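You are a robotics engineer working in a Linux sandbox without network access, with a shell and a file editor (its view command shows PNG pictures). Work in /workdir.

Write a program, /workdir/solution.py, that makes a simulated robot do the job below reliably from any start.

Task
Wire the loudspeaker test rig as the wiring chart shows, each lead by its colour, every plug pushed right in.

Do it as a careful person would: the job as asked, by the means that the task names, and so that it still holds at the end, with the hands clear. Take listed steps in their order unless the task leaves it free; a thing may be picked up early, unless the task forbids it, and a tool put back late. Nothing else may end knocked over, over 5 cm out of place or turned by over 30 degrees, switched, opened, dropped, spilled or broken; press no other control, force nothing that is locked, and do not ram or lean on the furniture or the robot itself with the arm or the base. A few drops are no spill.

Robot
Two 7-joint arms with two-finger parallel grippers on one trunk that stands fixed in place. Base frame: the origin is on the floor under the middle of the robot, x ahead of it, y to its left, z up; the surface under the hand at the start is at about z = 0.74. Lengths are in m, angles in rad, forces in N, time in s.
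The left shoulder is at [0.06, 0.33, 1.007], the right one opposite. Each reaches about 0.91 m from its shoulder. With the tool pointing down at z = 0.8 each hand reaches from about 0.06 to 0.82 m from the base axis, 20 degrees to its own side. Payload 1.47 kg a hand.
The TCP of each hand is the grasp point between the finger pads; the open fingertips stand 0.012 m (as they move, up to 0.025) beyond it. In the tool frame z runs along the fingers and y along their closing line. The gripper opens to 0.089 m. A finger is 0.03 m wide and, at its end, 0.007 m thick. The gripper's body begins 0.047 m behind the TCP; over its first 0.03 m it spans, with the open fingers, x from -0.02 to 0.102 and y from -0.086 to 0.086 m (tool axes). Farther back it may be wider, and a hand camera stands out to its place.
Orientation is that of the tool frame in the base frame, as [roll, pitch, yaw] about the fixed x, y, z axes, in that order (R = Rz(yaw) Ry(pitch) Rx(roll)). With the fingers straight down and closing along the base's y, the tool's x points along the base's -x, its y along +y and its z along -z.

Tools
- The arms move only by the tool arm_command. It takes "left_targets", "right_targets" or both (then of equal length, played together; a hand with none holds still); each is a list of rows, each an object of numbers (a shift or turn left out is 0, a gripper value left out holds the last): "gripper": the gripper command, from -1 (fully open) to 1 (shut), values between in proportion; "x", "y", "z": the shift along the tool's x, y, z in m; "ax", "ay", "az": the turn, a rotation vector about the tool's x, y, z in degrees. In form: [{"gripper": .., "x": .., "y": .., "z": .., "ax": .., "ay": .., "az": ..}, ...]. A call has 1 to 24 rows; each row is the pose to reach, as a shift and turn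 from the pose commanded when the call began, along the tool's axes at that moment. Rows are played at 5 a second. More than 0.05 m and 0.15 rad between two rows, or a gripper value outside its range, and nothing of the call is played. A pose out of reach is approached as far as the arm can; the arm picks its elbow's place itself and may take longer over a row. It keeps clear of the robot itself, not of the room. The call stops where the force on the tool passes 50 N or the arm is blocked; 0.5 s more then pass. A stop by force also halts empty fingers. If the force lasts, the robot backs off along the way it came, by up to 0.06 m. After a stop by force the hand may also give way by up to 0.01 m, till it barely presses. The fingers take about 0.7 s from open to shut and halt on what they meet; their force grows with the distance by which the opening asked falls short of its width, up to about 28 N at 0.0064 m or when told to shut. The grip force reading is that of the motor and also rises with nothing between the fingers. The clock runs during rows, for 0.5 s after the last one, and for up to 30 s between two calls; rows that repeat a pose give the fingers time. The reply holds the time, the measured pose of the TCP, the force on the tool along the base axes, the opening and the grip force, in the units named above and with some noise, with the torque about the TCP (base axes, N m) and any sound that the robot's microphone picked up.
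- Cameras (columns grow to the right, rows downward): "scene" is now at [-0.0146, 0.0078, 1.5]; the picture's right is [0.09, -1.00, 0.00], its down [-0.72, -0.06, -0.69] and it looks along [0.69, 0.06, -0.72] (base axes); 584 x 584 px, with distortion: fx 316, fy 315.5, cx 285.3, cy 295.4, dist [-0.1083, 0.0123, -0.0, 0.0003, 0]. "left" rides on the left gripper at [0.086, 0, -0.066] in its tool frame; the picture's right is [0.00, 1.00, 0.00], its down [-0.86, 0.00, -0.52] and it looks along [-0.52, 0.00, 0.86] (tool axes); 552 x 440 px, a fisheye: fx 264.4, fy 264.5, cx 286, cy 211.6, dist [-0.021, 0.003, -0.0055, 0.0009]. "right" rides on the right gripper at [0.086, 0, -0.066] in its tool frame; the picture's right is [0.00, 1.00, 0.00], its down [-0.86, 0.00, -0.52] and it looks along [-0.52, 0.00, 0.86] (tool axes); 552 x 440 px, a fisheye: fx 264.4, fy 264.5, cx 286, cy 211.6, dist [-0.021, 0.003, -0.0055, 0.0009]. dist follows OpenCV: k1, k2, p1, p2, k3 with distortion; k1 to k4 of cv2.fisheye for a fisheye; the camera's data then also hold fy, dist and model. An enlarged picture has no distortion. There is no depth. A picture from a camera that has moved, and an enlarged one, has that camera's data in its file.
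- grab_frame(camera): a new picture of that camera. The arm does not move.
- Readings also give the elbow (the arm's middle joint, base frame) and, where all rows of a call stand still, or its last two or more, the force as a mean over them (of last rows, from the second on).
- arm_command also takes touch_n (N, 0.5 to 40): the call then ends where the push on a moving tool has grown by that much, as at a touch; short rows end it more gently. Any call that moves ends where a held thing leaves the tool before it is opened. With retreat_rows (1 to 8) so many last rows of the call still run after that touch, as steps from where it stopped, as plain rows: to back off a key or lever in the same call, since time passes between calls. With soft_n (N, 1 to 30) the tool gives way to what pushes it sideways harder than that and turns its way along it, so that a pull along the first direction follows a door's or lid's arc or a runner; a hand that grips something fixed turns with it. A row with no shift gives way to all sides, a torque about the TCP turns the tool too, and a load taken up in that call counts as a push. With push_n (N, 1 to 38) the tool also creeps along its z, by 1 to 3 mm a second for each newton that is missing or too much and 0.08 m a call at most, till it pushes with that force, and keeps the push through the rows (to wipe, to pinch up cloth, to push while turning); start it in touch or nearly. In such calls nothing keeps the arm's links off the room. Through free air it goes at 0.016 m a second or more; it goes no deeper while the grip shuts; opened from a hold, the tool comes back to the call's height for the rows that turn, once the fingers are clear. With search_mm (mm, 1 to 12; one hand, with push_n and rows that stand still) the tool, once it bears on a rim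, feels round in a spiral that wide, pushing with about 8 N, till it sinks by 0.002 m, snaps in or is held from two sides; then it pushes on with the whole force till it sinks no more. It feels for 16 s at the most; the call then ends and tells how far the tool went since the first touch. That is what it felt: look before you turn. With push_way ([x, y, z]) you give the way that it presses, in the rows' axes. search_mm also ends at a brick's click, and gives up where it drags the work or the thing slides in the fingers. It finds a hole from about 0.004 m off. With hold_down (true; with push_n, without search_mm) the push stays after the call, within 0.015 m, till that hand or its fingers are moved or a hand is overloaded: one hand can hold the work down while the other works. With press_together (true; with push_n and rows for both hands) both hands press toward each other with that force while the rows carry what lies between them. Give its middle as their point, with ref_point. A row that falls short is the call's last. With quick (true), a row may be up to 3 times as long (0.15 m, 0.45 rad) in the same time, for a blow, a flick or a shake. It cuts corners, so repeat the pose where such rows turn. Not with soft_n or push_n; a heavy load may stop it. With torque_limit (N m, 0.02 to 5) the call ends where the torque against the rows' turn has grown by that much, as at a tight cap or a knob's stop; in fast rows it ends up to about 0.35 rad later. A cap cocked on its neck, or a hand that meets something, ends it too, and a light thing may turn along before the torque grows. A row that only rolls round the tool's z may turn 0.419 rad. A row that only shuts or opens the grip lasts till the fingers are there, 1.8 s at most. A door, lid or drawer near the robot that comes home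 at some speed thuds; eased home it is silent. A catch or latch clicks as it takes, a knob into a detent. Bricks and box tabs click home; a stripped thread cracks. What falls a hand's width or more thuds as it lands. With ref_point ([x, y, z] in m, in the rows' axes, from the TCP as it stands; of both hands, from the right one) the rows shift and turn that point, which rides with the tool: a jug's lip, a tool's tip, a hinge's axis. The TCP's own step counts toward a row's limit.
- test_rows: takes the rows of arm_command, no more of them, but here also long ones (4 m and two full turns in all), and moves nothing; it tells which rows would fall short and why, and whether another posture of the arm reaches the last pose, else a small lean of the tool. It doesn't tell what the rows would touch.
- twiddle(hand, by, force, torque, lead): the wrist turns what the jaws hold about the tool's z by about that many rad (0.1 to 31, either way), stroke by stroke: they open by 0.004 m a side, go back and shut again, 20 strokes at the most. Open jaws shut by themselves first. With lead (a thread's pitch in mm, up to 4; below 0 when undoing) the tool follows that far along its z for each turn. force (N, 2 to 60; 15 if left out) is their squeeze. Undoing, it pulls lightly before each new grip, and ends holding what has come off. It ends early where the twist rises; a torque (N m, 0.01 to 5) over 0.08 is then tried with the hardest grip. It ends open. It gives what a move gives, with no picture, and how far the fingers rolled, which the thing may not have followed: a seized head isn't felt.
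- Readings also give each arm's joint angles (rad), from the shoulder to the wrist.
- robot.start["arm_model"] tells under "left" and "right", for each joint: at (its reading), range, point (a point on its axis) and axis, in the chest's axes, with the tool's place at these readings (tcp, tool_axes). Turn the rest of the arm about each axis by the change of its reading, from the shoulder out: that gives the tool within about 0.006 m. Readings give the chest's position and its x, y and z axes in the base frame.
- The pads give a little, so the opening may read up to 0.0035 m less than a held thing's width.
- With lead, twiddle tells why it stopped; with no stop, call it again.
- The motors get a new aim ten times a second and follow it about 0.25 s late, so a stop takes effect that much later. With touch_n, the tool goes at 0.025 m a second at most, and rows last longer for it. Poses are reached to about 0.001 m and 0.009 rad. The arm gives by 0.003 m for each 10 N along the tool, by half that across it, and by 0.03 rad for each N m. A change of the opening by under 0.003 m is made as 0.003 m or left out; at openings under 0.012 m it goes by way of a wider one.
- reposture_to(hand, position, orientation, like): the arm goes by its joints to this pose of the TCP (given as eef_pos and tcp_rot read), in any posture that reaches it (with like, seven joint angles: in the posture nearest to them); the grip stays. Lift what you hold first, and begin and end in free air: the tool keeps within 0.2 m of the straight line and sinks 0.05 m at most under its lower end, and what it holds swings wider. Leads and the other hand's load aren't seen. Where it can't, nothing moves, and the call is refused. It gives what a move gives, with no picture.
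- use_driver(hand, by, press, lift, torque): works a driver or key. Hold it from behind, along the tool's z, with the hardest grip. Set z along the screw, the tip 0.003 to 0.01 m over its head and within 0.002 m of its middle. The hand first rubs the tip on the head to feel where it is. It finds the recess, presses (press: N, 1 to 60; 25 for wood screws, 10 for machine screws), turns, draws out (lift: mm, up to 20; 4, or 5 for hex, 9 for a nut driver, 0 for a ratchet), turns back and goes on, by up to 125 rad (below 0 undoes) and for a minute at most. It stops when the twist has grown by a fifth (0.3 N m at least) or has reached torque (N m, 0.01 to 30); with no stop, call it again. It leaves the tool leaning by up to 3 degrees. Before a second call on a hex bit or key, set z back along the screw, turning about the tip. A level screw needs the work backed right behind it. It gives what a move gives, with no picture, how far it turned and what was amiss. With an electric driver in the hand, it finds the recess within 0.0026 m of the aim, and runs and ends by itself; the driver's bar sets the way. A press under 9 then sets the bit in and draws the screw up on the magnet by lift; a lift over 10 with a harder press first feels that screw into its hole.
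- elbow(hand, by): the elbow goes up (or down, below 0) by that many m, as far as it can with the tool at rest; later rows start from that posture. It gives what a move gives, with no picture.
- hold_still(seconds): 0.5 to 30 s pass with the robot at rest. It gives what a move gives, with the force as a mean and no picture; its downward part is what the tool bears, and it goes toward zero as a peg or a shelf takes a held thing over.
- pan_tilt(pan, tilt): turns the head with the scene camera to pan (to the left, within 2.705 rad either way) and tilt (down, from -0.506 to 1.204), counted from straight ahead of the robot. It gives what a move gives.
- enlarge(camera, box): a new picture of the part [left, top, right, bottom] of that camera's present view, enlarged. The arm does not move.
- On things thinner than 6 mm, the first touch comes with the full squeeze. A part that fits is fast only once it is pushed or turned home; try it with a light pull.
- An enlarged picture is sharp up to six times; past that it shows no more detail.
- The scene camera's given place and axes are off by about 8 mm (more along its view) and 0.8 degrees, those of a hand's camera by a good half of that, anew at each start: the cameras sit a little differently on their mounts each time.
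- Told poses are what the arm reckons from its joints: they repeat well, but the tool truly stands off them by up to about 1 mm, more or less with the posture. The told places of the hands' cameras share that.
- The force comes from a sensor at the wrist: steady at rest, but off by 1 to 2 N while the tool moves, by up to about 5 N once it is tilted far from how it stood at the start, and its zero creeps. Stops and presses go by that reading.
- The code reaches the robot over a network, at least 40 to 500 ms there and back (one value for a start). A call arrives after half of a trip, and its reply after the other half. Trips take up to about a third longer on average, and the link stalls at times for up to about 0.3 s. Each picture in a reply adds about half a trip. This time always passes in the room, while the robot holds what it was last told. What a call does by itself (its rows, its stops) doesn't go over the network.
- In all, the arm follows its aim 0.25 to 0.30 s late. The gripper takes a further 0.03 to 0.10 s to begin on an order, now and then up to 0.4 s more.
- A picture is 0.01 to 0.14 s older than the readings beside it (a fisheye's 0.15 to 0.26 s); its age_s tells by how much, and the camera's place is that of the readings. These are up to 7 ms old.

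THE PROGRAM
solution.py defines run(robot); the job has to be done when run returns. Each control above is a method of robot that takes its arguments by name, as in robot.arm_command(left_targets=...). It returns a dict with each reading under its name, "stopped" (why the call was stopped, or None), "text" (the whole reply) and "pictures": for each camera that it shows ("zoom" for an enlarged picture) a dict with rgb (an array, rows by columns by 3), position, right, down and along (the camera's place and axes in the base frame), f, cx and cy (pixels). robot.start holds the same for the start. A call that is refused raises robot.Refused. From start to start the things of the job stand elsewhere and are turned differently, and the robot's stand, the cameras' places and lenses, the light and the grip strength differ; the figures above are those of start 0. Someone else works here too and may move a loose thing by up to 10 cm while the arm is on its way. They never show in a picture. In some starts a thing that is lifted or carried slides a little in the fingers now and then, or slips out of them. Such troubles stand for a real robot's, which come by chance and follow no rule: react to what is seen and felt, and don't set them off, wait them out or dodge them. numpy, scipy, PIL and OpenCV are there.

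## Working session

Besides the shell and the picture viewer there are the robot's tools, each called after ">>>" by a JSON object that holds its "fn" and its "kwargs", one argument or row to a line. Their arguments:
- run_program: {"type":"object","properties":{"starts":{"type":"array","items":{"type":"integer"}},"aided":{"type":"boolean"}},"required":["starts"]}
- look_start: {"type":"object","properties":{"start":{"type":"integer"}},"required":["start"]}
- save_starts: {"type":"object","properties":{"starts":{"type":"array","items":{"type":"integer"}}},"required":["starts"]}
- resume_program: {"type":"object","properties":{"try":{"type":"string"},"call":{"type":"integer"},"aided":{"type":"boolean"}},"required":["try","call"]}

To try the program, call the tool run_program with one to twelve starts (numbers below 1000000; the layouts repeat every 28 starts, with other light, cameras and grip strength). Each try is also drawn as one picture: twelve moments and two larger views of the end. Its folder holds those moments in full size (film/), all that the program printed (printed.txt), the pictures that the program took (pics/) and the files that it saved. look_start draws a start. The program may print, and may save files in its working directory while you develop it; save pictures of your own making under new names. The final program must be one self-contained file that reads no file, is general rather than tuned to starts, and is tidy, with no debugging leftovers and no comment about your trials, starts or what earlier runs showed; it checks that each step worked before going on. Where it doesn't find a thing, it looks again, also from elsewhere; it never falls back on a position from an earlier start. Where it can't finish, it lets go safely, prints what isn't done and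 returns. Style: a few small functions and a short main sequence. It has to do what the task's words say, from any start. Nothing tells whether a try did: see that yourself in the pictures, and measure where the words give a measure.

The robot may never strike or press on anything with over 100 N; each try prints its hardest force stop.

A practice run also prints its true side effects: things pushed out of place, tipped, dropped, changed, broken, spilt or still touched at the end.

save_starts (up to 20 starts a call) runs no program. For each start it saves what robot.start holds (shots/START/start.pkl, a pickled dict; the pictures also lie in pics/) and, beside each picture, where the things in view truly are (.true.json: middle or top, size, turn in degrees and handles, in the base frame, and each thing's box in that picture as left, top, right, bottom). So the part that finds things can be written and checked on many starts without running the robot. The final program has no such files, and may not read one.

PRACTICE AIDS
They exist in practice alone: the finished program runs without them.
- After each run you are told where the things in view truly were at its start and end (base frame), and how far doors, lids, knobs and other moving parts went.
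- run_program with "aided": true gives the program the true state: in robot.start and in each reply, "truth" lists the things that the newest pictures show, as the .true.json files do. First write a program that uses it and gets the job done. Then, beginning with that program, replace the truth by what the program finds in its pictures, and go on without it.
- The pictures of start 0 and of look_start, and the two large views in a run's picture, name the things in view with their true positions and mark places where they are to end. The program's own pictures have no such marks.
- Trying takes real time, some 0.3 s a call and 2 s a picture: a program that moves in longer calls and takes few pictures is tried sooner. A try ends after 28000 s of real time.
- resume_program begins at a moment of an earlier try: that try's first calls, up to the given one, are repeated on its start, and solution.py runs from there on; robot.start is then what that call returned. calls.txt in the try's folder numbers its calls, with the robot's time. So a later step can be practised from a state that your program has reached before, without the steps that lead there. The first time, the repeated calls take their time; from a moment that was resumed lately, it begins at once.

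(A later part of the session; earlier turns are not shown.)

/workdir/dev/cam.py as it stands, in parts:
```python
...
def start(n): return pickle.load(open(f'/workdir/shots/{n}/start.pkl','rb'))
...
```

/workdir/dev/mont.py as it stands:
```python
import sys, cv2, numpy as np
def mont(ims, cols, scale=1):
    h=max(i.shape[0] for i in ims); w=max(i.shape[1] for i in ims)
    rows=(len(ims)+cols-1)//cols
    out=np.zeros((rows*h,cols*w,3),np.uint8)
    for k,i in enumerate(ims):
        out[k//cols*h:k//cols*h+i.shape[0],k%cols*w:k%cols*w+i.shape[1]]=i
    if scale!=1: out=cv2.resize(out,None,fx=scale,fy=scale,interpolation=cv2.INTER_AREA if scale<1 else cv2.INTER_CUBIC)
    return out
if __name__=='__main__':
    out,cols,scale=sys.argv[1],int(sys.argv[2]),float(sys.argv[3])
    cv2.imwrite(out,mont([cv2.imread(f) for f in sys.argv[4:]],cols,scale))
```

View /workdir/view/a.png

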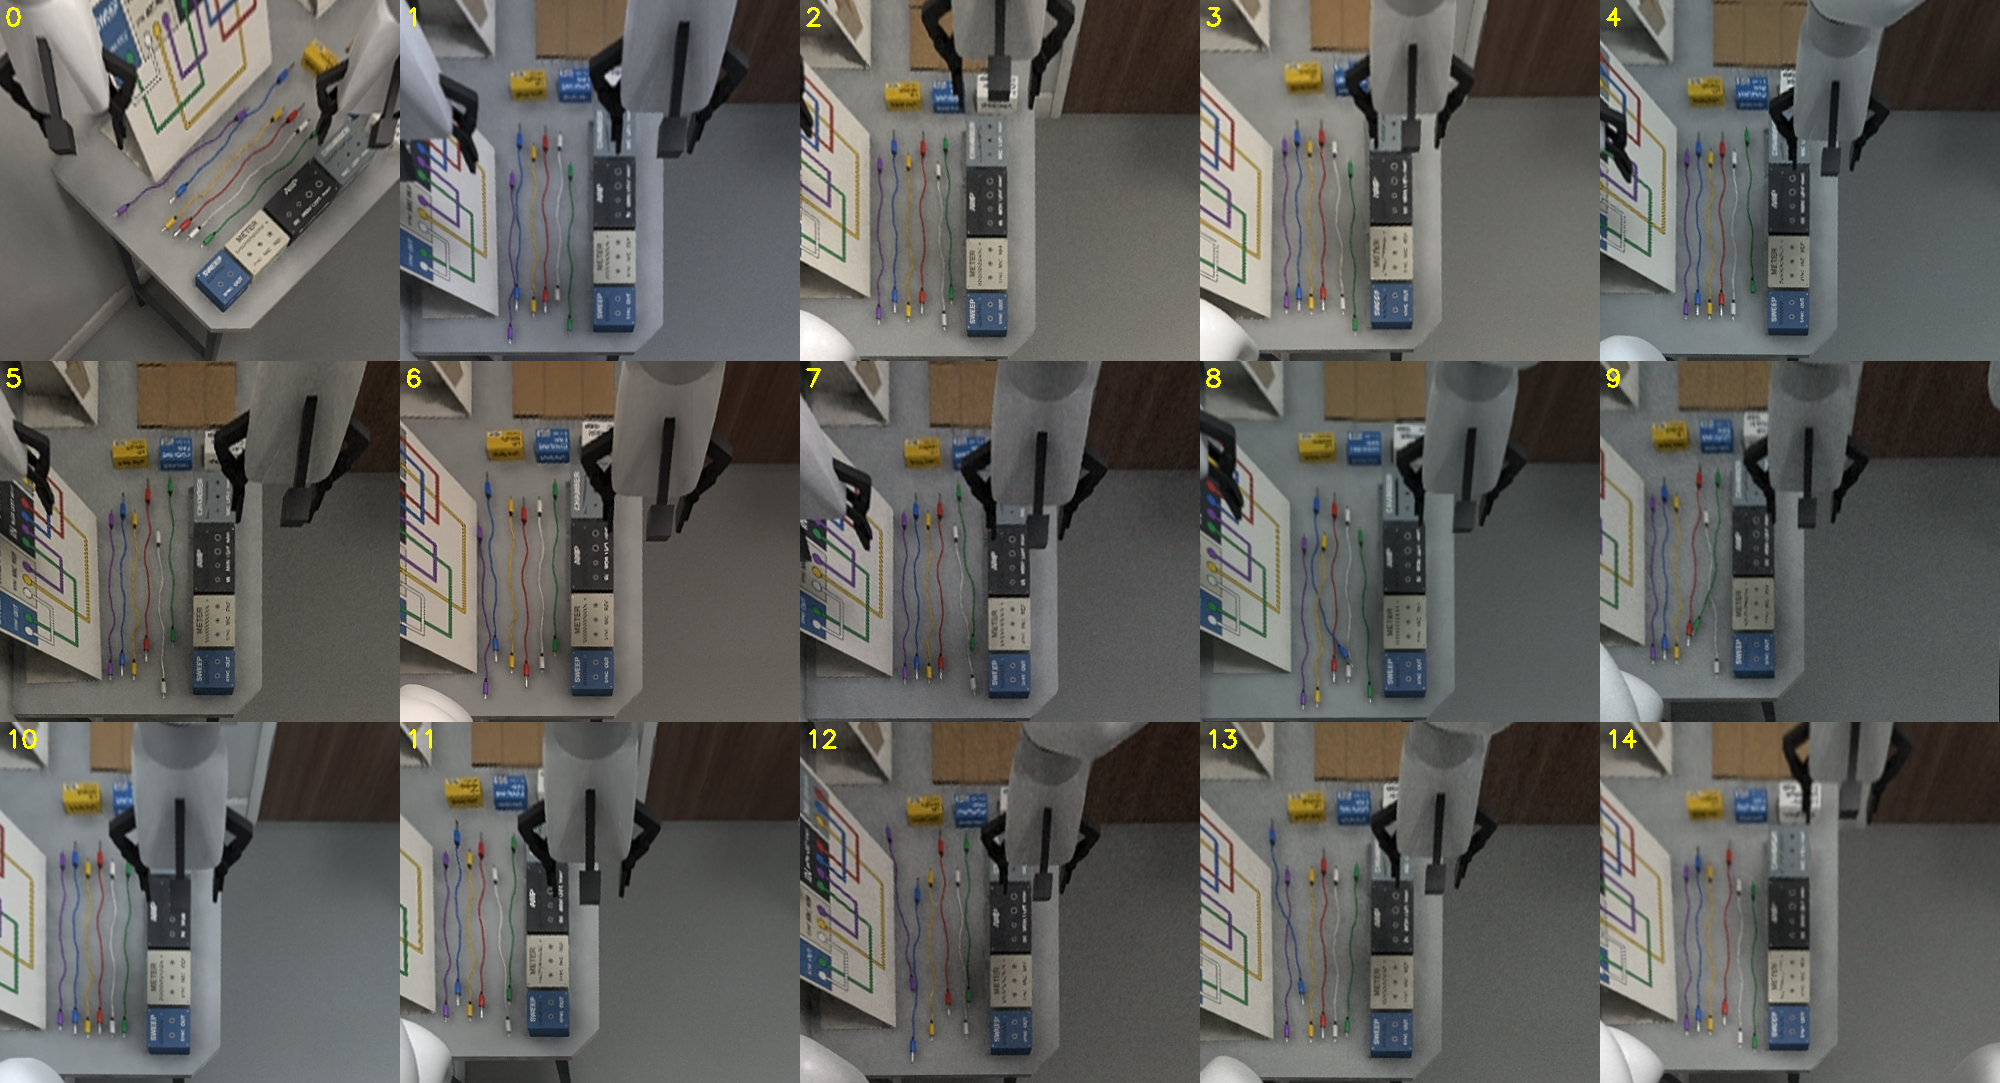

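View /workdir/view/b.png

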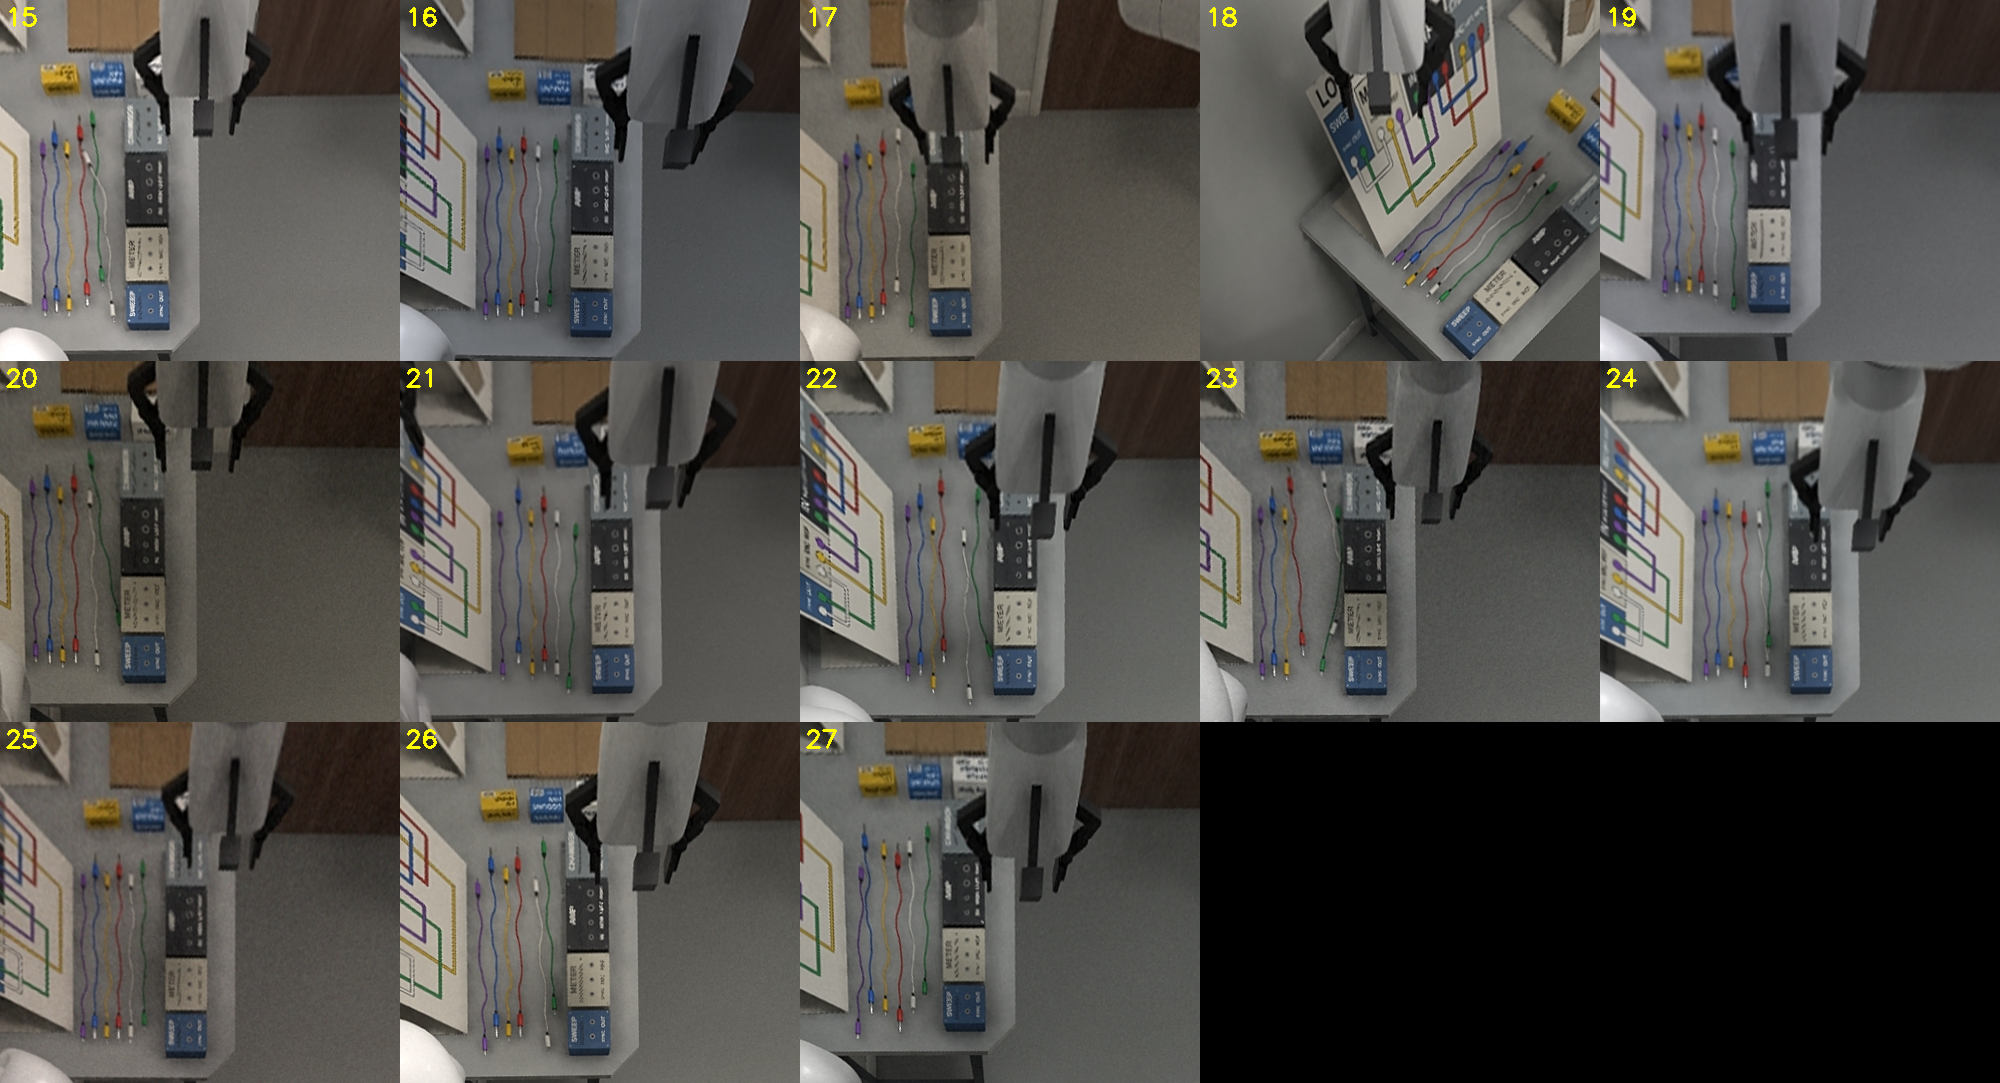

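```bash
cd /workdir; cat > solution.py <<'E'
import numpy as np, time
def run(robot):
    print(dir(robot))
    t=time.time()
    for cam,box in [('left',[280,50,552,370]),('left',[130,20,300,150]),('left',[180,40,280,130]),('right',[260,30,370,120]),('right',[260,100,370,200]),('right',[260,190,350,320])]:
        r=robot.enlarge(camera=cam,box=box)
        print(r['text'], {c:{k:(v if k!='rgb' else v.shape) for k,v in p.items()} for c,p in r['pictures'].items()}, time.time()-t)
    r=robot.arm_command(right_targets=[{'z':0.03},{'z':0.06,'gripper':0.0}])
    print(r['text'], list(r['pictures']), time.time()-t)
    r=robot.test_rows(right_targets=[{'z':0.03},{'z':0.06,'ax':45},{'x':-0.6,'z':0.06,'ax':45}])
    print(r, time.time()-t)
    r=robot.grab_frame(camera='right')
    print(r['text'], list(r['pictures']), time.time()-t)
    print(list(r))
E
```

```text
(no output)
```

>>> {"fn": "run_program", "kwargs": {
  "starts": [1],
  "aided": true
}}

```text
start 1: the program ran to its end; ended at 4 s after 9 calls; force stops 0; side effects: none; picture: runs/004_start1/film.png
truly, at the start (base frame, m): green lead middle [0.476, 0.083, 0.743]; green plug middle [0.284, 0.085, 0.746], turned -93.0 degrees; green plug middle [0.67, 0.083, 0.746], turned 92.0 degrees; white lead middle [0.551, 0.112, 0.743]; white plug middle [0.358, 0.115, 0.746], turned -94.0 degrees; white plug middle [0.744, 0.11, 0.746], turned 91.0 degrees; red lead middle [0.547, 0.145, 0.743]; red plug middle [0.346, 0.145, 0.747], turned -93.0 degrees; red plug middle [0.748, 0.146, 0.747], turned 92.0 degrees; yellow lead middle [0.523, 0.175, 0.743]; yellow plug middle [0.33, 0.175, 0.746], turned 102.0 degrees; yellow plug middle [0.716, 0.175, 0.746], turned 96.0 degrees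; blue lead middle [0.554, 0.213, 0.743]; blue plug middle [0.353, 0.217, 0.747], turned -94.0 degrees; blue plug middle [0.755, 0.21, 0.747], turned 92.0 degrees; purple lead middle [0.456, 0.231, 0.743]
truly, at the end (base frame, m): green lead middle [0.476, 0.083, 0.743]; green plug middle [0.284, 0.085, 0.746], turned -93.0 degrees; green plug middle [0.67, 0.083, 0.746], turned 92.0 degrees; white lead middle [0.551, 0.112, 0.743]; white plug middle [0.358, 0.115, 0.746], turned -94.0 degrees; white plug middle [0.744, 0.11, 0.746], turned 91.0 degrees; red lead middle [0.547, 0.145, 0.743]; red plug middle [0.346, 0.145, 0.747], turned -93.0 degrees; red plug middle [0.748, 0.146, 0.747], turned 92.0 degrees; yellow lead middle [0.523, 0.175, 0.743]; yellow plug middle [0.33, 0.175, 0.746], turned 102.0 degrees; yellow plug middle [0.716, 0.175, 0.746], turned 96.0 degrees; blue lead middle [0.554, 0.213, 0.743]; blue plug middle [0.353, 0.217, 0.747], turned -94.0 degrees; blue plug middle [0.755, 0.21, 0.747], turned 92.0 degrees; purple lead middle [0.456, 0.231, 0.743]
.085, 0.746], [0.646, 0.083, 0.746], [0.646, 0.083, 0.746]], 'top_z': 0.746}, {'name': 'green plug', 'centre': [0.284, 0.085, 0.746], 'size': [0.012, 0.012, 0.052], 'yaw': -93.0, 'tilt': 90, 'foot_top_z': [0.74, 0.752]}, {'name': 'green plug', 'centre': [0.67, 0.083, 0.746], 'size': [0.012, 0.012, 0.052], 'yaw': 92.0, 'tilt': 90, 'foot_top_z': [0.74, 0.752]}, {'name': 'white lead', 'centre': [0.551, 0.112, 0.743], 'corners': [[0.382, 0.115, 0.746], [0.382, 0.115, 0.746], [0.72, 0.11, 0.746], [0.72, 0.11, 0.746]], 'top_z': 0.746}, {'name': 'white plug', 'centre': [0.358, 0.115, 0.746], 'size': [0.012, 0.012, 0.052], 'yaw': -94.0, 'tilt': 90, 'foot_top_z': [0.74, 0.752]}, {'name': 'white plug',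 'centre': [0.744, 0.11, 0.746], 'size': [0.012, 0.012, 0.052], 'yaw': 91.0, 'tilt': 90, 'foot_top_z': [0.74, 0.752]}, {'name': 'red lead', 'centre': [0.547, 0.145, 0.743], 'corners': [[0.378, 0.145, 0.747], [0.378, 0.145, 0.747], [0.716, 0.145, 0.747], [0.716, 0.145, 0.747]], 'top_z': 0.747}, {'name': 'red plug', 'centre': [0.346, 0.145, 0.747], 'size': [0.014, 0.014, 0.068], 'yaw': -93.0, 'tilt': 90, 'foot_top_z': [0.74, 0.754]}, {'name': 'red plug', 'centre': [0.748, 0.146, 0.747], 'size': [0.014, 0.014, 0.068], 'yaw': 92.0, 'tilt': 90, 'foot_top_z': [0.74, 0.754]}, {'name': 'yellow lead', 'centre': [0.523, 0.175, 0.743], 'corners': [[0.354, 0.175, 0.746], [0.354, 0.175, 0.746], [0.692, 0.175, 0.746], [0.692, 0.175, 0.746]], 'top_z': 0.746}, {'name': 'yellow plug', 'centre': [0.33, 0.175, 0.746], 'size': [0.012, 0.012, 0.052], 'yaw': 102.0, 'tilt': 90, 'foot_top_z': [0.74, 0.752]}, {'name': 'yellow plug', 'centre': [0.716, 0.175, 0.746], 'size': [0.012, 0.012, 0.052], 'yaw': 96.0, 'tilt': 90, 'foot_top_z': [0.74, 0.752]}, {'name': 'blue lead', 'centre': [0.554, 0.213, 0.743], 'corners': [[0.385, 0.216, 0.747], [0.385, 0.216, 0.747], [0.723, 0.211, 0.747], [0.723, 0.211, 0.747]], 'top_z': 0.747}, {'name': 'blue plug', 'centre': [0.353, 0.217, 0.747], 'size': [0.014, 0.014, 0.068], 'yaw': -94.0, 'tilt': 90, 'foot_top_z': [0.74, 0.754]}, {'name': 'blue plug', 'centre': [0.755, 0.21, 0.747], 'size': [0.014, 0.014, 0.068], 'yaw': 92.0, 'tilt': 90, 'foot_top_z': [0.74, 0.754]}, {'name': 'purple lead', 'centre': [0.456, 0.231, 0.743], 'corners': [[0.287, 0.233, 0.746], [0.287, 0.233, 0.746], [0.625, 0.229, 0.746], [0.625, 0.229, 0.746]], 'top_z': 0.746}], 'pictures': {}} 5.153424263000488
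taken ['right'] 5.7651660442352295
['stopped', 'text', 'taken', 'truth', 'pictures']
```

```bash
cd /workdir/runs/004_start1; ls . pics film; cat calls.txt; cut -c1-900 printed.txt | head -70
```

```text
.:
calls.txt
film
film.png
pics
printed.txt
solution.py

film:
00_0s.png
01_0s.png
02_0s.png
03_0s.png
04_0s.png
05_0s.png
06_4s.png
07_4s.png
08_4s.png
09_4s.png
10_4s.png
11_4s.png

pics:
000_left.json
000_left.png
000_right.json
000_right.png
000_scene.json
000_scene.png
001_zoom.json
001_zoom.png
002_zoom.json
002_zoom.png
003_zoom.json
003_zoom.png
004_zoom.json
004_zoom.png
005_zoom.json
005_zoom.png
006_zoom.json
006_zoom.png
009_right.json
009_right.png
1 0.1 s enlarge
2 0.4 s enlarge
3 0.7 s enlarge
4 1.0 s enlarge
5 1.2 s enlarge
6 1.5 s enlarge
7 3.3 s arm_command
8 3.5 s test_rows
9 3.7 s grab_frame
['Refused', '__class__', '__delattr__', '__dict__', '__dir__', '__doc__', '__eq__', '__firstlineno__', '__format__', '__ge__', '__getattr__', '__getattribute__', '__getstate__', '__gt__', '__hash__', '__init__', '__init_subclass__', '__le__', '__lt__', '__module__', '__ne__', '__new__', '__reduce__', '__reduce_ex__', '__repr__', '__setattr__', '__sizeof__', '__static_attributes__', '__str__', '__subclasshook__', '__weakref__', '_answer', '_n', 'start']
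0.49 times; it has an f, cx and cy of its own {'zoom': {'position': array([0.3039, 0.2484, 1.1287]), 'right': array([-0.0031,  1.    , -0.0029]), 'down': array([0.8562, 0.0042, 0.5167]), 'along': array([ 5.167e-01, -8.000e-04, -8.562e-01]), 'f': 128.7, 'cx': 275.8, 'cy': 275.8, 'age_s': 0.234, 'rgb': (552, 552, 3)}} 0.652881383895874
2.19 times; it has an f, cx and cy of its own {'zoom': {'position': array([0.304 , 0.2483, 1.1286]), 'right': array([-0.0033,  1.    , -0.0029]), 'down': array([0.8562, 0.0043, 0.5167]), 'along': array([ 5.167e-01, -8.000e-04, -8.562e-01]), 'f': 577.8, 'cx': 513.8, 'cy': 659.9, 'age_s': 0.26, 'rgb': (552, 552, 3)}} 1.2505590915679932
4.10 times; it has an f, cx and cy of its own {'zoom': {'position': array([0.304 , 0.2483, 1.1286]), 'right': array([-0.0033,  1.    , -0.003 ]), 'down': array([0.8561, 0.0044, 0.5168]), 'along': array([ 0.5168, -0.0009, -0.8561]), 'f': 1083.8, 'cx': 565.8, 'cy': 897.7, 'age_s': 0.25, 'rgb': (552, 552, 3)}} 1.8345527648925781
3.99 times; it has an f, cx and cy of its own {'zoom': {'position': array([ 0.2998, -0.0579,  1.1582]), 'right': array([-1.1e-03,  1.0e+00, -8.0e-04]), 'down': array([0.8564, 0.0014, 0.5164]), 'along': array([ 5.164e-01, -1.000e-04, -8.564e-01]), 'f': 1054.5, 'cx': 125.7, 'cy': 927.5, 'age_s': 0.244, 'rgb': (552, 552, 3)}} 2.47865629196167
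4.55 times; it has an f, cx and cy of its own {'zoom': {'position': array([ 0.2998, -0.0579,  1.1582]), 'right': array([-1.e-03,  1.e+00, -7.e-04]), 'down': array([0.8564, 0.0013, 0.5164]), 'along': array([ 5.164e-01, -1.000e-04, -8.564e-01]), 'f': 1203.3, 'cx': 126.4, 'cy': 584.7, 'age_s': 0.224, 'rgb': (552, 552, 3)}} 3.0826058387756348
3.94 times; it has an f, cx and cy of its own {'zoom': {'position': array([ 0.2998, -0.0579,  1.1582]), 'right': array([-1.e-03,  1.e+00, -8.e-04]), 'down': array([0.8564, 0.0013, 0.5163]), 'along': array([ 5.164e-01, -1.000e-04, -8.564e-01]), 'f': 1042.4, 'cx': 193.3, 'cy': 86.8, 'age_s': 0.227, 'rgb': (552, 552, 3)}} 3.727167844772339
time_s: 3.3
left_eef_pos: [0.3909, 0.2487, 1.0623]
left_tcp_rot: [-3.14, 0.0, -3.138]
left_force: [0.1, 0.0, -0.2]
left_moment: [0.0, 0.02, 0.0]
left_finger_gap: 0.0887
left_finger_force: 0.0
left_joint angles: [0.335, -0.473, -0.075, 2.217, -0.033, 1.396, -2.864]
left_elbow: [-0.0211, 0.3622, 1.2919]
right_eef_pos: [0.3871, -0.0571, 1.0329]
right_tcp_rot: [-3.14, -0.004, -3.141]
right_force: [-0.3, -0.2, 0.0]
right_moment: [0.03, -0.06, 0.0]
right_finger_gap: 0.0449
right_finger_force: 0.0
right_joint angles: [0.613, -0.176, 0.077, 2.039, 0.014, 1.281, -2.459]
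right_elbow: [0.0581, -0.3269, 1.3051]
right joints allow a turn about the tool's z of: [5.585, -0.524]
chest position: [-0.0, 0.0001, 1.0071]
chest axes: [[1.0, 0.0, 0.0], [0.0, 1.0, 0.0], [0.0, 0.0, 1.0]]
head pan, tilt: [0.251, 0.967] [] 4.761029958724976
{'stopped': None, 'text': 'right hand would fall short: row 3 (row 3: the arm is stretched; short by 0.396 m and 0.0 rad; no clear posture reaches the last pose from here)', 'right hand would fall short': 'row 3 (row 3: the arm is stretched; short by 0.396 m and 0.0 rad; no clear posture reaches the last pose from here)', 'truth': [{'name': 'green lead', 'centre': [0.476, 0.083, 0.743], 'corners': [[0.308, 0.085, 0.746], [0.308, 0.085, 0.746], [0.646, 0.083, 0.746], [0.646, 0.083, 0.746]], 'top_z': 0.746}, {'name': 'green plug', 'centre': [0.284, 0.085, 0.746], 'size': [0.012, 0.012, 0.052], 'yaw': -93.0, 'tilt': 90, 'foot_top_z': [0.74, 0.752]}, {'name': 'green plug', 'centre': [0.67, 0.083, 0.746], 'size': [0.012, 0.012, 0.052], 'yaw': 92.0, 'tilt': 90, 'foot_top_z': [0.74, 0.752]}, {'name': 'white lead', 'centre': [0.551, 0.112, 0.743], 'corners': [[0.382, 0.115, 0.746], [0.382, 0.115
taken ['right'] 5.7651660442352295
['stopped', 'text', 'taken', 'truth', 'pictures']
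```

```bash
cd /workdir; python3 dev/mont.py view/a.png 3 1 runs/004_start1/pics/00[1-6]_zoom.png
```

```text
(no output)
```

View /workdir/view/a.png

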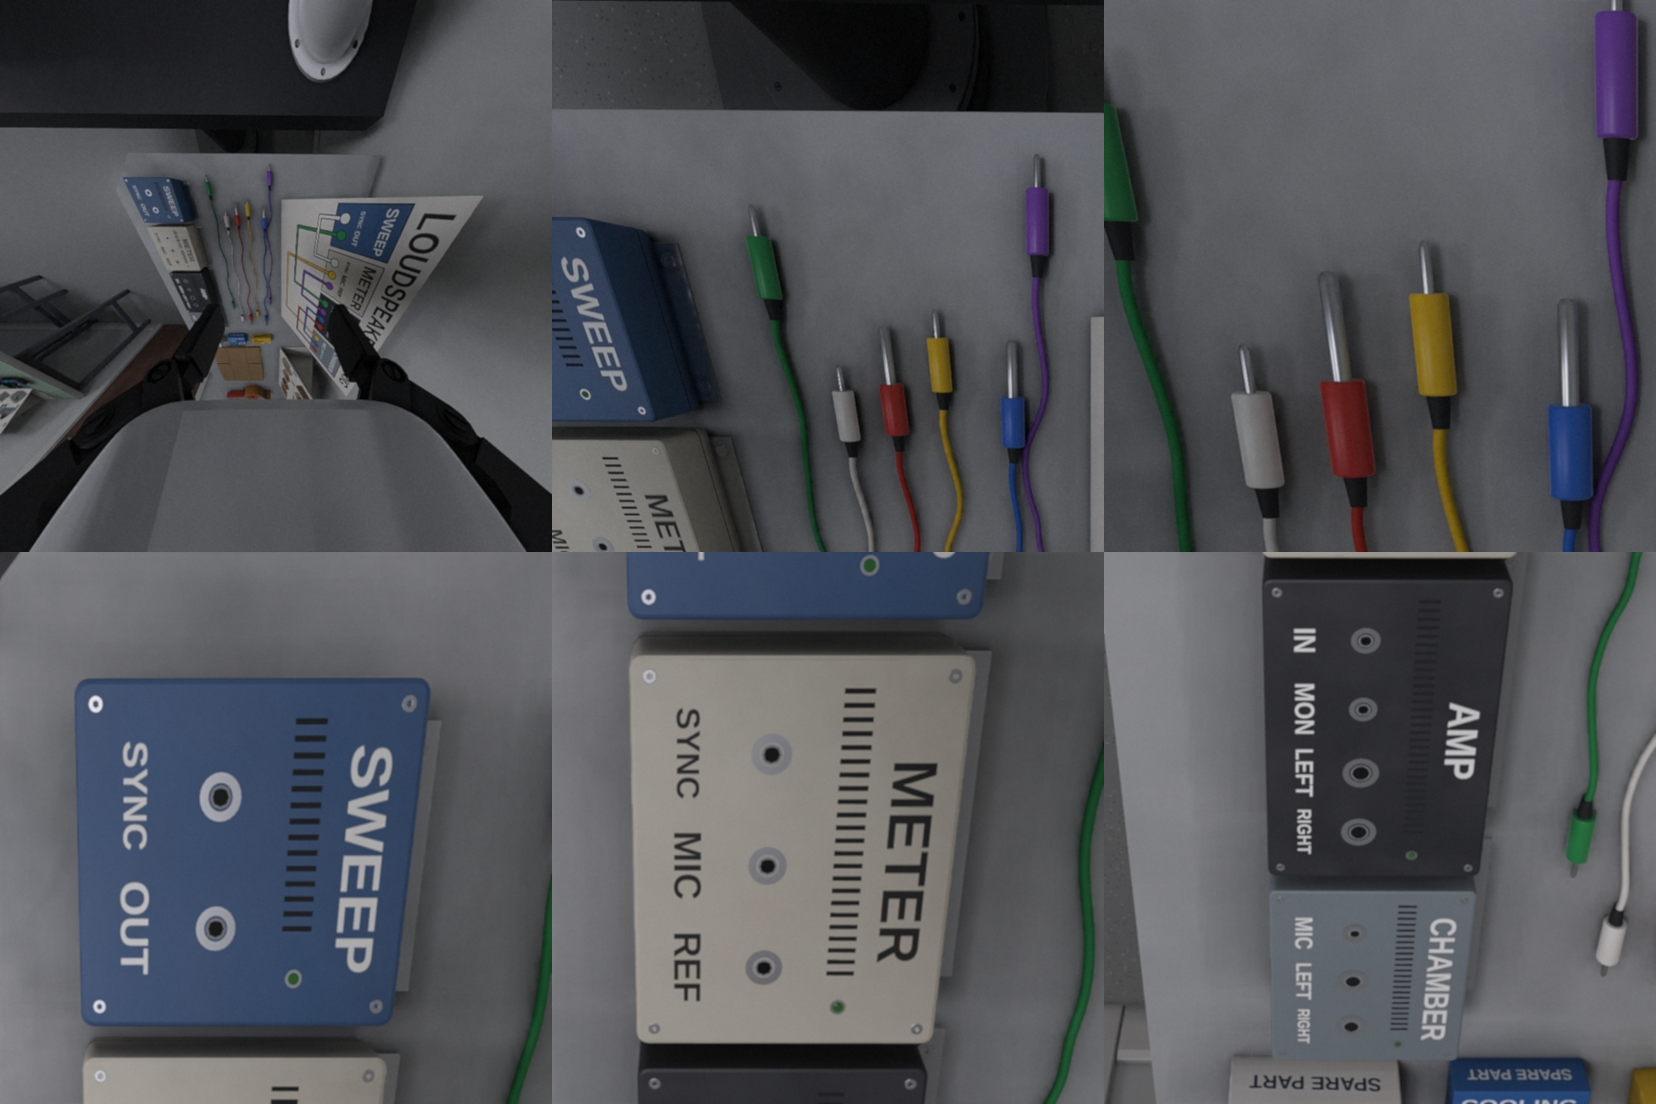

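View /workdir/runs/004_start1/film.png

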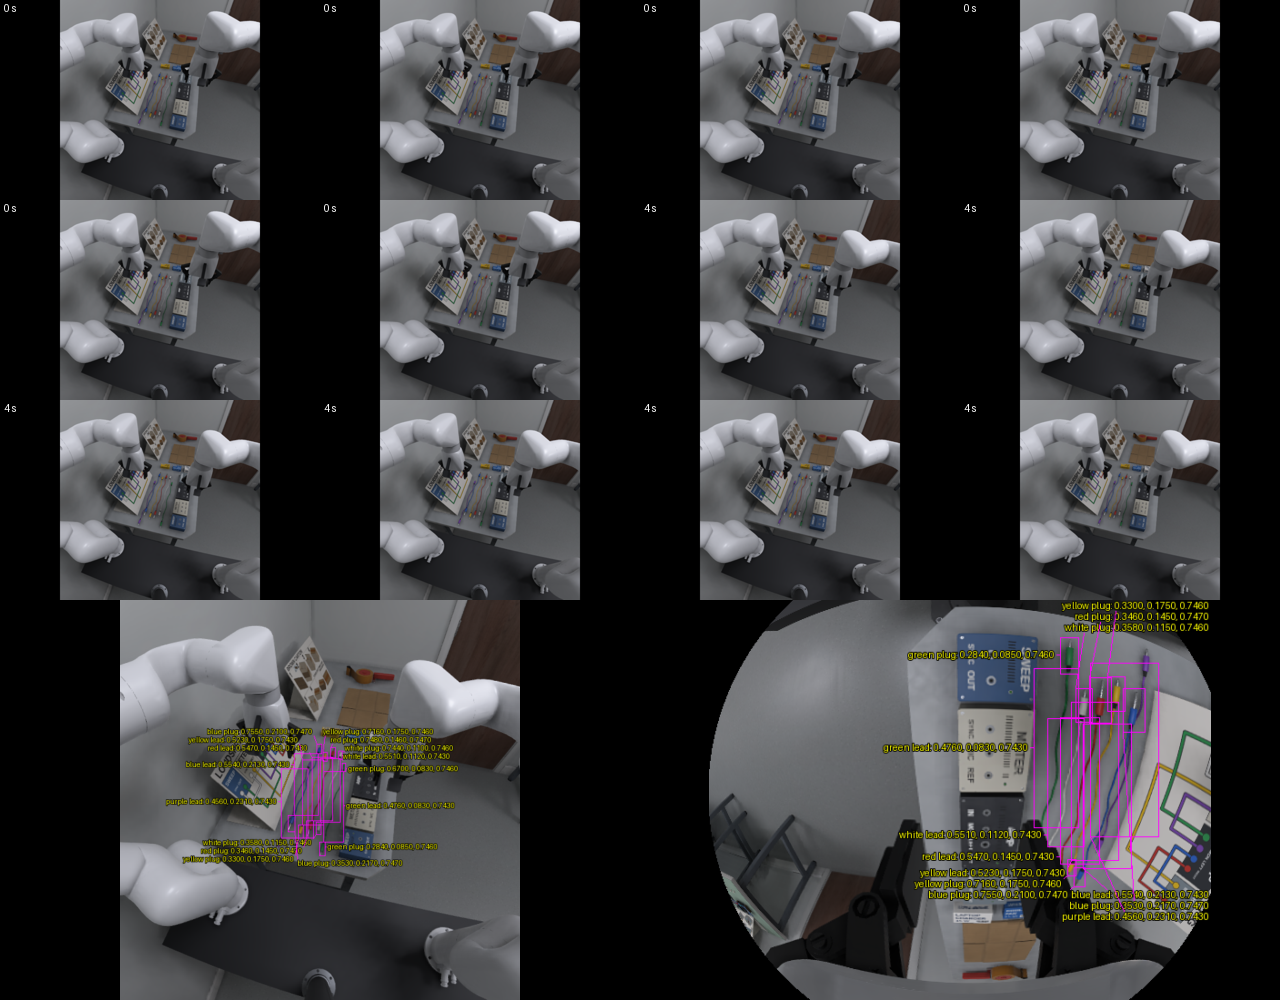

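```bash
cd /workdir; cat > dev/base.py <<'E'
import time
import cv2
import numpy as np
from scipy.spatial.transform import Rotation as Rot

UP = np.array([0.0, 0.0, 1.0])
def unit(v):
    v = np.asarray(v, float)
    return v / np.linalg.norm(v, axis=-1, keepdims=True)
def frame(z, x):
    z = unit(z); y = unit(np.cross(z, x))
    return np.column_stack([np.cross(y, z), y, z])
def grip_value(gap):
    return float(np.clip(1 - 2 * gap / 0.089, -1, 1))
def project(p, P):
    d = np.asarray(P, float) - p['position']
    x, y, z = d @ p['right'], d @ p['down'], d @ p['along']
    k = p.get('dist')
    if p.get('model') == 'fisheye':
        r = np.hypot(x, y) + 1e-12; th = np.arctan2(r, z); t2 = th * th
        td = th * (1 + t2 * (k[0] + t2 * (k[1] + t2 * (k[2] + t2 * k[3]))))
        u, v = x / r * td, y / r * td
    else:
        z = np.maximum(z, 1e-6)
        u, v = x / z, y / z
        if p.get('model') == 'radial':
            r2 = u * u + v * v; s = 1 + r2 * (k[0] + r2 * (k[1] + r2 * k[4]))
            u, v = u * s, v * s
    return np.stack([p['cx'] + p['f'] * u, p['cy'] + p.get('fy', p['f']) * v], -1)

class Bot:
    def __init__(s, robot):
        s.robot = robot; s.r = robot.start; s.n = 0
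        s.cmd = {h: s.pose(h) for h in ('left', 'right')}
        s.cams = {c: dict(p) for c, p in robot.start.get('pictures', {}).items()}
    def pose(s, h='right'):
        return np.array(s.r[h + '_eef_pos']), Rot.from_euler('xyz', s.r[h + '_tcp_rot']).as_matrix()
    def rows(s, h, poses, base=None):
        p0, R0 = base or s.cmd[h]; out = []
        for p, R in poses:
            d = R0.T @ (p - p0); w = np.degrees(Rot.from_matrix(R0.T @ R).as_rotvec())
            out.append(dict(zip(('x', 'y', 'z', 'ax', 'ay', 'az'), map(float, (*d, *w)))))
        return out
    def play(s, h, poses, gap=None, **kw):
        rows = s.rows(h, poses)
        if gap is not None: rows[0]['gripper'] = grip_value(gap)
        s.r = s.robot.arm_command(**{h + '_targets': rows}, **kw)
        p, R = s.pose(h)
        e = np.linalg.norm(p - poses[-1][0]); a = Rot.from_matrix(R.T @ poses[-1][1]).magnitude()
        s.cmd[h] = poses[-1] if not s.r['stopped'] and e < 0.004 and a < 0.03 and 'push_n' not in kw else (p, R)
        print('play', h, len(rows), 't', s.r['time_s'], 'err %.4f %.4f' % (e, a), 'stop', s.r['stopped'], 'F', s.r[h + '_force'], 'gap', s.r[h + '_finger_gap'], s.r[h+'_finger_force'], 'q', s.r[h + '_joint angles'], {k:v for k,v in s.r.items() if not k.startswith(('left','right','chest','head','time','text','truth','pictures','stopped'))})
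        return s.r
    def go(s, h, *way, gap=None, step=0.04, turn=0.13, **kw):
        poses = []; p0, R0 = s.cmd[h]
        for p, R in way:
            p = np.asarray(p, float)
            w = Rot.from_matrix(R0.T @ R).as_rotvec()
            n = int(np.ceil(max(np.linalg.norm(p - p0) / step, np.linalg.norm(w) / turn, 1)))
            poses += [(p0 + (p - p0) * t, R0 @ Rot.from_rotvec(w * t).as_matrix()) for t in np.arange(1, n + 1) / n]
            p0, R0 = p, R
        for i in range(0, len(poses), 22):
            r = s.play(h, poses[i:i + 22], gap if i == 0 else None, **kw)
            if r['stopped']: break
        return r
    def zoom(s, cam, P, half, h=None):
        p = s.camera(cam)
        u, v = project(p, P)
        H, W = s.cams[cam]['rgb'].shape[:2]
        box = [max(0, u - half), max(0, v - half), min(W, u + half), min(H, v + half)]
        return s.robot.enlarge(camera=cam, box=[int(round(b)) for b in box])['pictures']['zoom']
    def camera(s, cam):
        if cam not in s.cams: s.cams[cam] = s.robot.grab_frame(camera=cam)['pictures'][cam]
        p = dict(s.cams[cam])
        if cam != 'scene':
            t, R = s.pose(cam)
            p.update(position=t + R @ [0.086, 0, -0.066], right=R[:, 1], down=R @ [-0.8563, 0, -0.5165], along=R @ [-0.5165, 0, 0.8563])
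        return p
def down(yaw, tilt=0.0):
    """tool x at heading yaw (deg); tool z leaned toward that heading by tilt (deg)."""
    y, t = np.radians([yaw, tilt]); h = np.array([np.cos(y), np.sin(y), 0])
    return frame(np.sin(t) * h - np.cos(t) * UP, np.cos(t) * h + np.sin(t) * UP)
E
cat > dev/e1.py <<'E'
def run(robot):
    b=Bot(robot)
    b.go('left',([0.30,0.45,1.15],down(180)))
    robot.grab_frame(camera='scene')
    for x in (0.40,0.58,0.76):
        b.go('right',([x,0.0,0.93],down(180)))
        robot.grab_frame(camera='right')
        b.zoom('right',[x-0.03,-0.02,0.79],110)
    b.go('right',([0.7,-0.02,0.95],down(90)))
    for x in (0.72,0.55,0.36):
        b.go('right',([x,-0.05,0.93],down(90)))
        robot.grab_frame(camera='right')
        b.zoom('right',[x,-0.02,0.79],110)
    for x in (0.36,0.55,0.72):
        b.go('right',([x,-0.04,0.88],down(90,65)),gap=0.012)
        robot.grab_frame(camera='right')
        robot.grab_frame(camera='scene')
        b.zoom('scene',[x,-0.12,0.90],70)
        b.zoom('right',[x,0.42,0.88],150)
E
cat dev/base.py dev/e1.py > solution.py
```

```text
(no output)
```

>>> {"fn": "run_program", "kwargs": {
  "starts": [1]
}}

```text
start 1: the program ran to its end; ended at 29 s after 36 calls; force stops 0; side effects: none; picture: runs/005_start1/film.png
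truly, at the start (base frame, m): green lead middle [0.476, 0.083, 0.743]; green plug middle [0.284, 0.085, 0.746], turned -93.0 degrees; green plug middle [0.67, 0.083, 0.746], turned 92.0 degrees; white lead middle [0.551, 0.112, 0.743]; white plug middle [0.358, 0.115, 0.746], turned -94.0 degrees; white plug middle [0.744, 0.11, 0.746], turned 91.0 degrees; red lead middle [0.547, 0.145, 0.743]; red plug middle [0.346, 0.145, 0.747], turned -93.0 degrees; red plug middle [0.748, 0.146, 0.747], turned 92.0 degrees; yellow lead middle [0.523, 0.175, 0.743]; yellow plug middle [0.33, 0.175, 0.746], turned 102.0 degrees; yellow plug middle [0.716, 0.175, 0.746], turned 96.0 degrees; blue lead middle [0.554, 0.213, 0.743]; blue plug middle [0.353, 0.217, 0.747], turned -94.0 degrees; blue plug middle [0.755, 0.21, 0.747], turned 92.0 degrees; purple lead middle [0.456, 0.231, 0.743]
truly, at the end (base frame, m): green lead middle [0.476, 0.083, 0.743]; green plug middle [0.284, 0.085, 0.746], turned -93.0 degrees; green plug middle [0.67, 0.083, 0.746], turned 92.0 degrees; white lead middle [0.551, 0.112, 0.743]; white plug middle [0.358, 0.115, 0.746], turned -94.0 degrees; white plug middle [0.744, 0.11, 0.746], turned 91.0 degrees; red lead middle [0.547, 0.145, 0.743]; red plug middle [0.346, 0.145, 0.747], turned -93.0 degrees; red plug middle [0.748, 0.146, 0.747], turned 92.0 degrees; yellow lead middle [0.523, 0.175, 0.743]; yellow plug middle [0.33, 0.175, 0.746], turned 102.0 degrees; yellow plug middle [0.716, 0.175, 0.746], turned 96.0 degrees; blue lead middle [0.554, 0.213, 0.743]; blue plug middle [0.353, 0.217, 0.747], turned -94.0 degrees; blue plug middle [0.755, 0.21, 0.747], turned 92.0 degrees; purple lead middle [0.456, 0.231, 0.743]
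play left 6 t 1.3 err 0.1682 0.0023 stop stopped in row 4 (left hand): the arm was blocked; the commanded pose is now the measured one F [0.0, 0.0, -0.4] gap 0.0887 0.0 q [0.297, -0.595, -0.159, 2.224, -0.087, 1.506, -2.969] {'the left forearm leant on something, up to 30 N': '', 'stops so far': 1}
play right 5 t 3.5 err 0.0004 0.0017 stop None F [-0.3, -0.2, 0.4] gap 0.0887 0.0 q [0.642, 0.054, 0.131, 2.089, -0.009, 1.0, -2.365] {'the left forearm leant on something, up to 12 N': '', 'stops so far': 1}
play right 5 t 6.1 err 0.0003 0.0026 stop None F [-0.3, 0.0, 0.6] gap 0.0887 0.1 q [0.51, 0.532, 0.075, 1.421, -0.04, 1.19, -2.553] {'the left forearm leant on something, up to 13 N': '', 'stops so far': 1}
play right 5 t 8.1 err 0.0799 0.0023 stop None F [0.1, -0.1, 0.0] gap 0.0887 0.1 q [0.476, 1.133, 0.065, 0.394, -0.058, 1.614, -2.642] {'the left forearm leant on something, up to 13 N': '', 'stops so far': 1}
play right 13 t 10.0 err 0.0301 1.3282 stop None F [0.1, 0.2, -0.1] gap 0.0887 0.0 q [0.482, 1.18, 0.012, 0.3, -0.012, 1.658, -2.414] {'the left forearm leant on something, up to 15 N': '', 'stops so far': 1}
play right 11 t 12.4 err 0.0450 0.9652 stop None F [0.1, -0.2, 0.0] gap 0.0887 0.1 q [0.466, 1.138, -0.021, 0.38, 0.017, 1.618, -2.077] {'the left forearm leant on something, up to 15 N': '', 'stops so far': 1}
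play right 8 t 15.4 err 0.0006 0.0041 stop None F [0.4, 0.1, -0.1] gap 0.0887 0.0 q [0.648, 0.351, -0.15, 1.698, 0.058, 1.098, -1.087] {'the left forearm leant on something, up to 12 N': '', 'stops so far': 1}
play right 5 t 17.7 err 0.0006 0.0045 stop None F [0.3, 0.0, -0.1] gap 0.0887 0.0 q [0.775, -0.154, -0.023, 2.32, -0.007, 0.972, -0.815] {'the left forearm leant on something, up to 18 N': '', 'stops so far': 1}
play right 9 t 20.9 err 0.0008 0.0042 stop None F [0.1, -0.4, 0.6] gap 0.0116 0.2 q [1.073, -0.063, -0.719, 2.672, 1.63, 0.981, -2.571] {'the left forearm leant on something, up to 22 N': '', 'stops so far': 1}
play right 5 t 24.6 err 0.0015 0.0032 stop None F [0.2, -0.1, 0.8] gap 0.0116 0.1 q [0.824, 0.555, -0.726, 2.018, 1.642, 1.407, -2.386] {'the left forearm leant on something, up to 14 N': '', 'stops so far': 1}
play right 5 t 27.6 err 0.0013 0.0050 stop None F [-0.5, -0.7, 0.2] gap 0.0116 0.1 q [0.487, 1.056, -0.656, 1.176, 1.73, 1.543, -2.068] {'the left forearm leant on something, up to 17 N': '', 'stops so far': 1}
```

```bash
cd /workdir; ls runs/005_start1/pics/*.png; P=runs/005_start1/pics; python3 dev/mont.py view/a.png 3 1 $(ls $P/*.png | tail -n 12); python3 dev/mont.py view/b.png 4 0.9 $(ls $P/*.png | tail -n +4 | head -13)
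```

```text
runs/005_start1/pics/000_left.png
runs/005_start1/pics/000_right.png
runs/005_start1/pics/000_scene.png
runs/005_start1/pics/002_scene.png
runs/005_start1/pics/004_right.png
runs/005_start1/pics/005_zoom.png
runs/005_start1/pics/007_right.png
runs/005_start1/pics/008_zoom.png
runs/005_start1/pics/011_right.png
runs/005_start1/pics/012_zoom.png
runs/005_start1/pics/016_right.png
runs/005_start1/pics/017_zoom.png
runs/005_start1/pics/019_right.png
runs/005_start1/pics/020_zoom.png
runs/005_start1/pics/023_right.png
runs/005_start1/pics/024_zoom.png
runs/005_start1/pics/026_right.png
runs/005_start1/pics/027_scene.png
runs/005_start1/pics/028_zoom.png
runs/005_start1/pics/029_zoom.png
runs/005_start1/pics/031_right.png
runs/005_start1/pics/032_scene.png
runs/005_start1/pics/033_zoom.png
runs/005_start1/pics/034_zoom.png
runs/005_start1/pics/036_right.png
runs/005_start1/pics/037_scene.png
runs/005_start1/pics/038_zoom.png
runs/005_start1/pics/039_zoom.png
```

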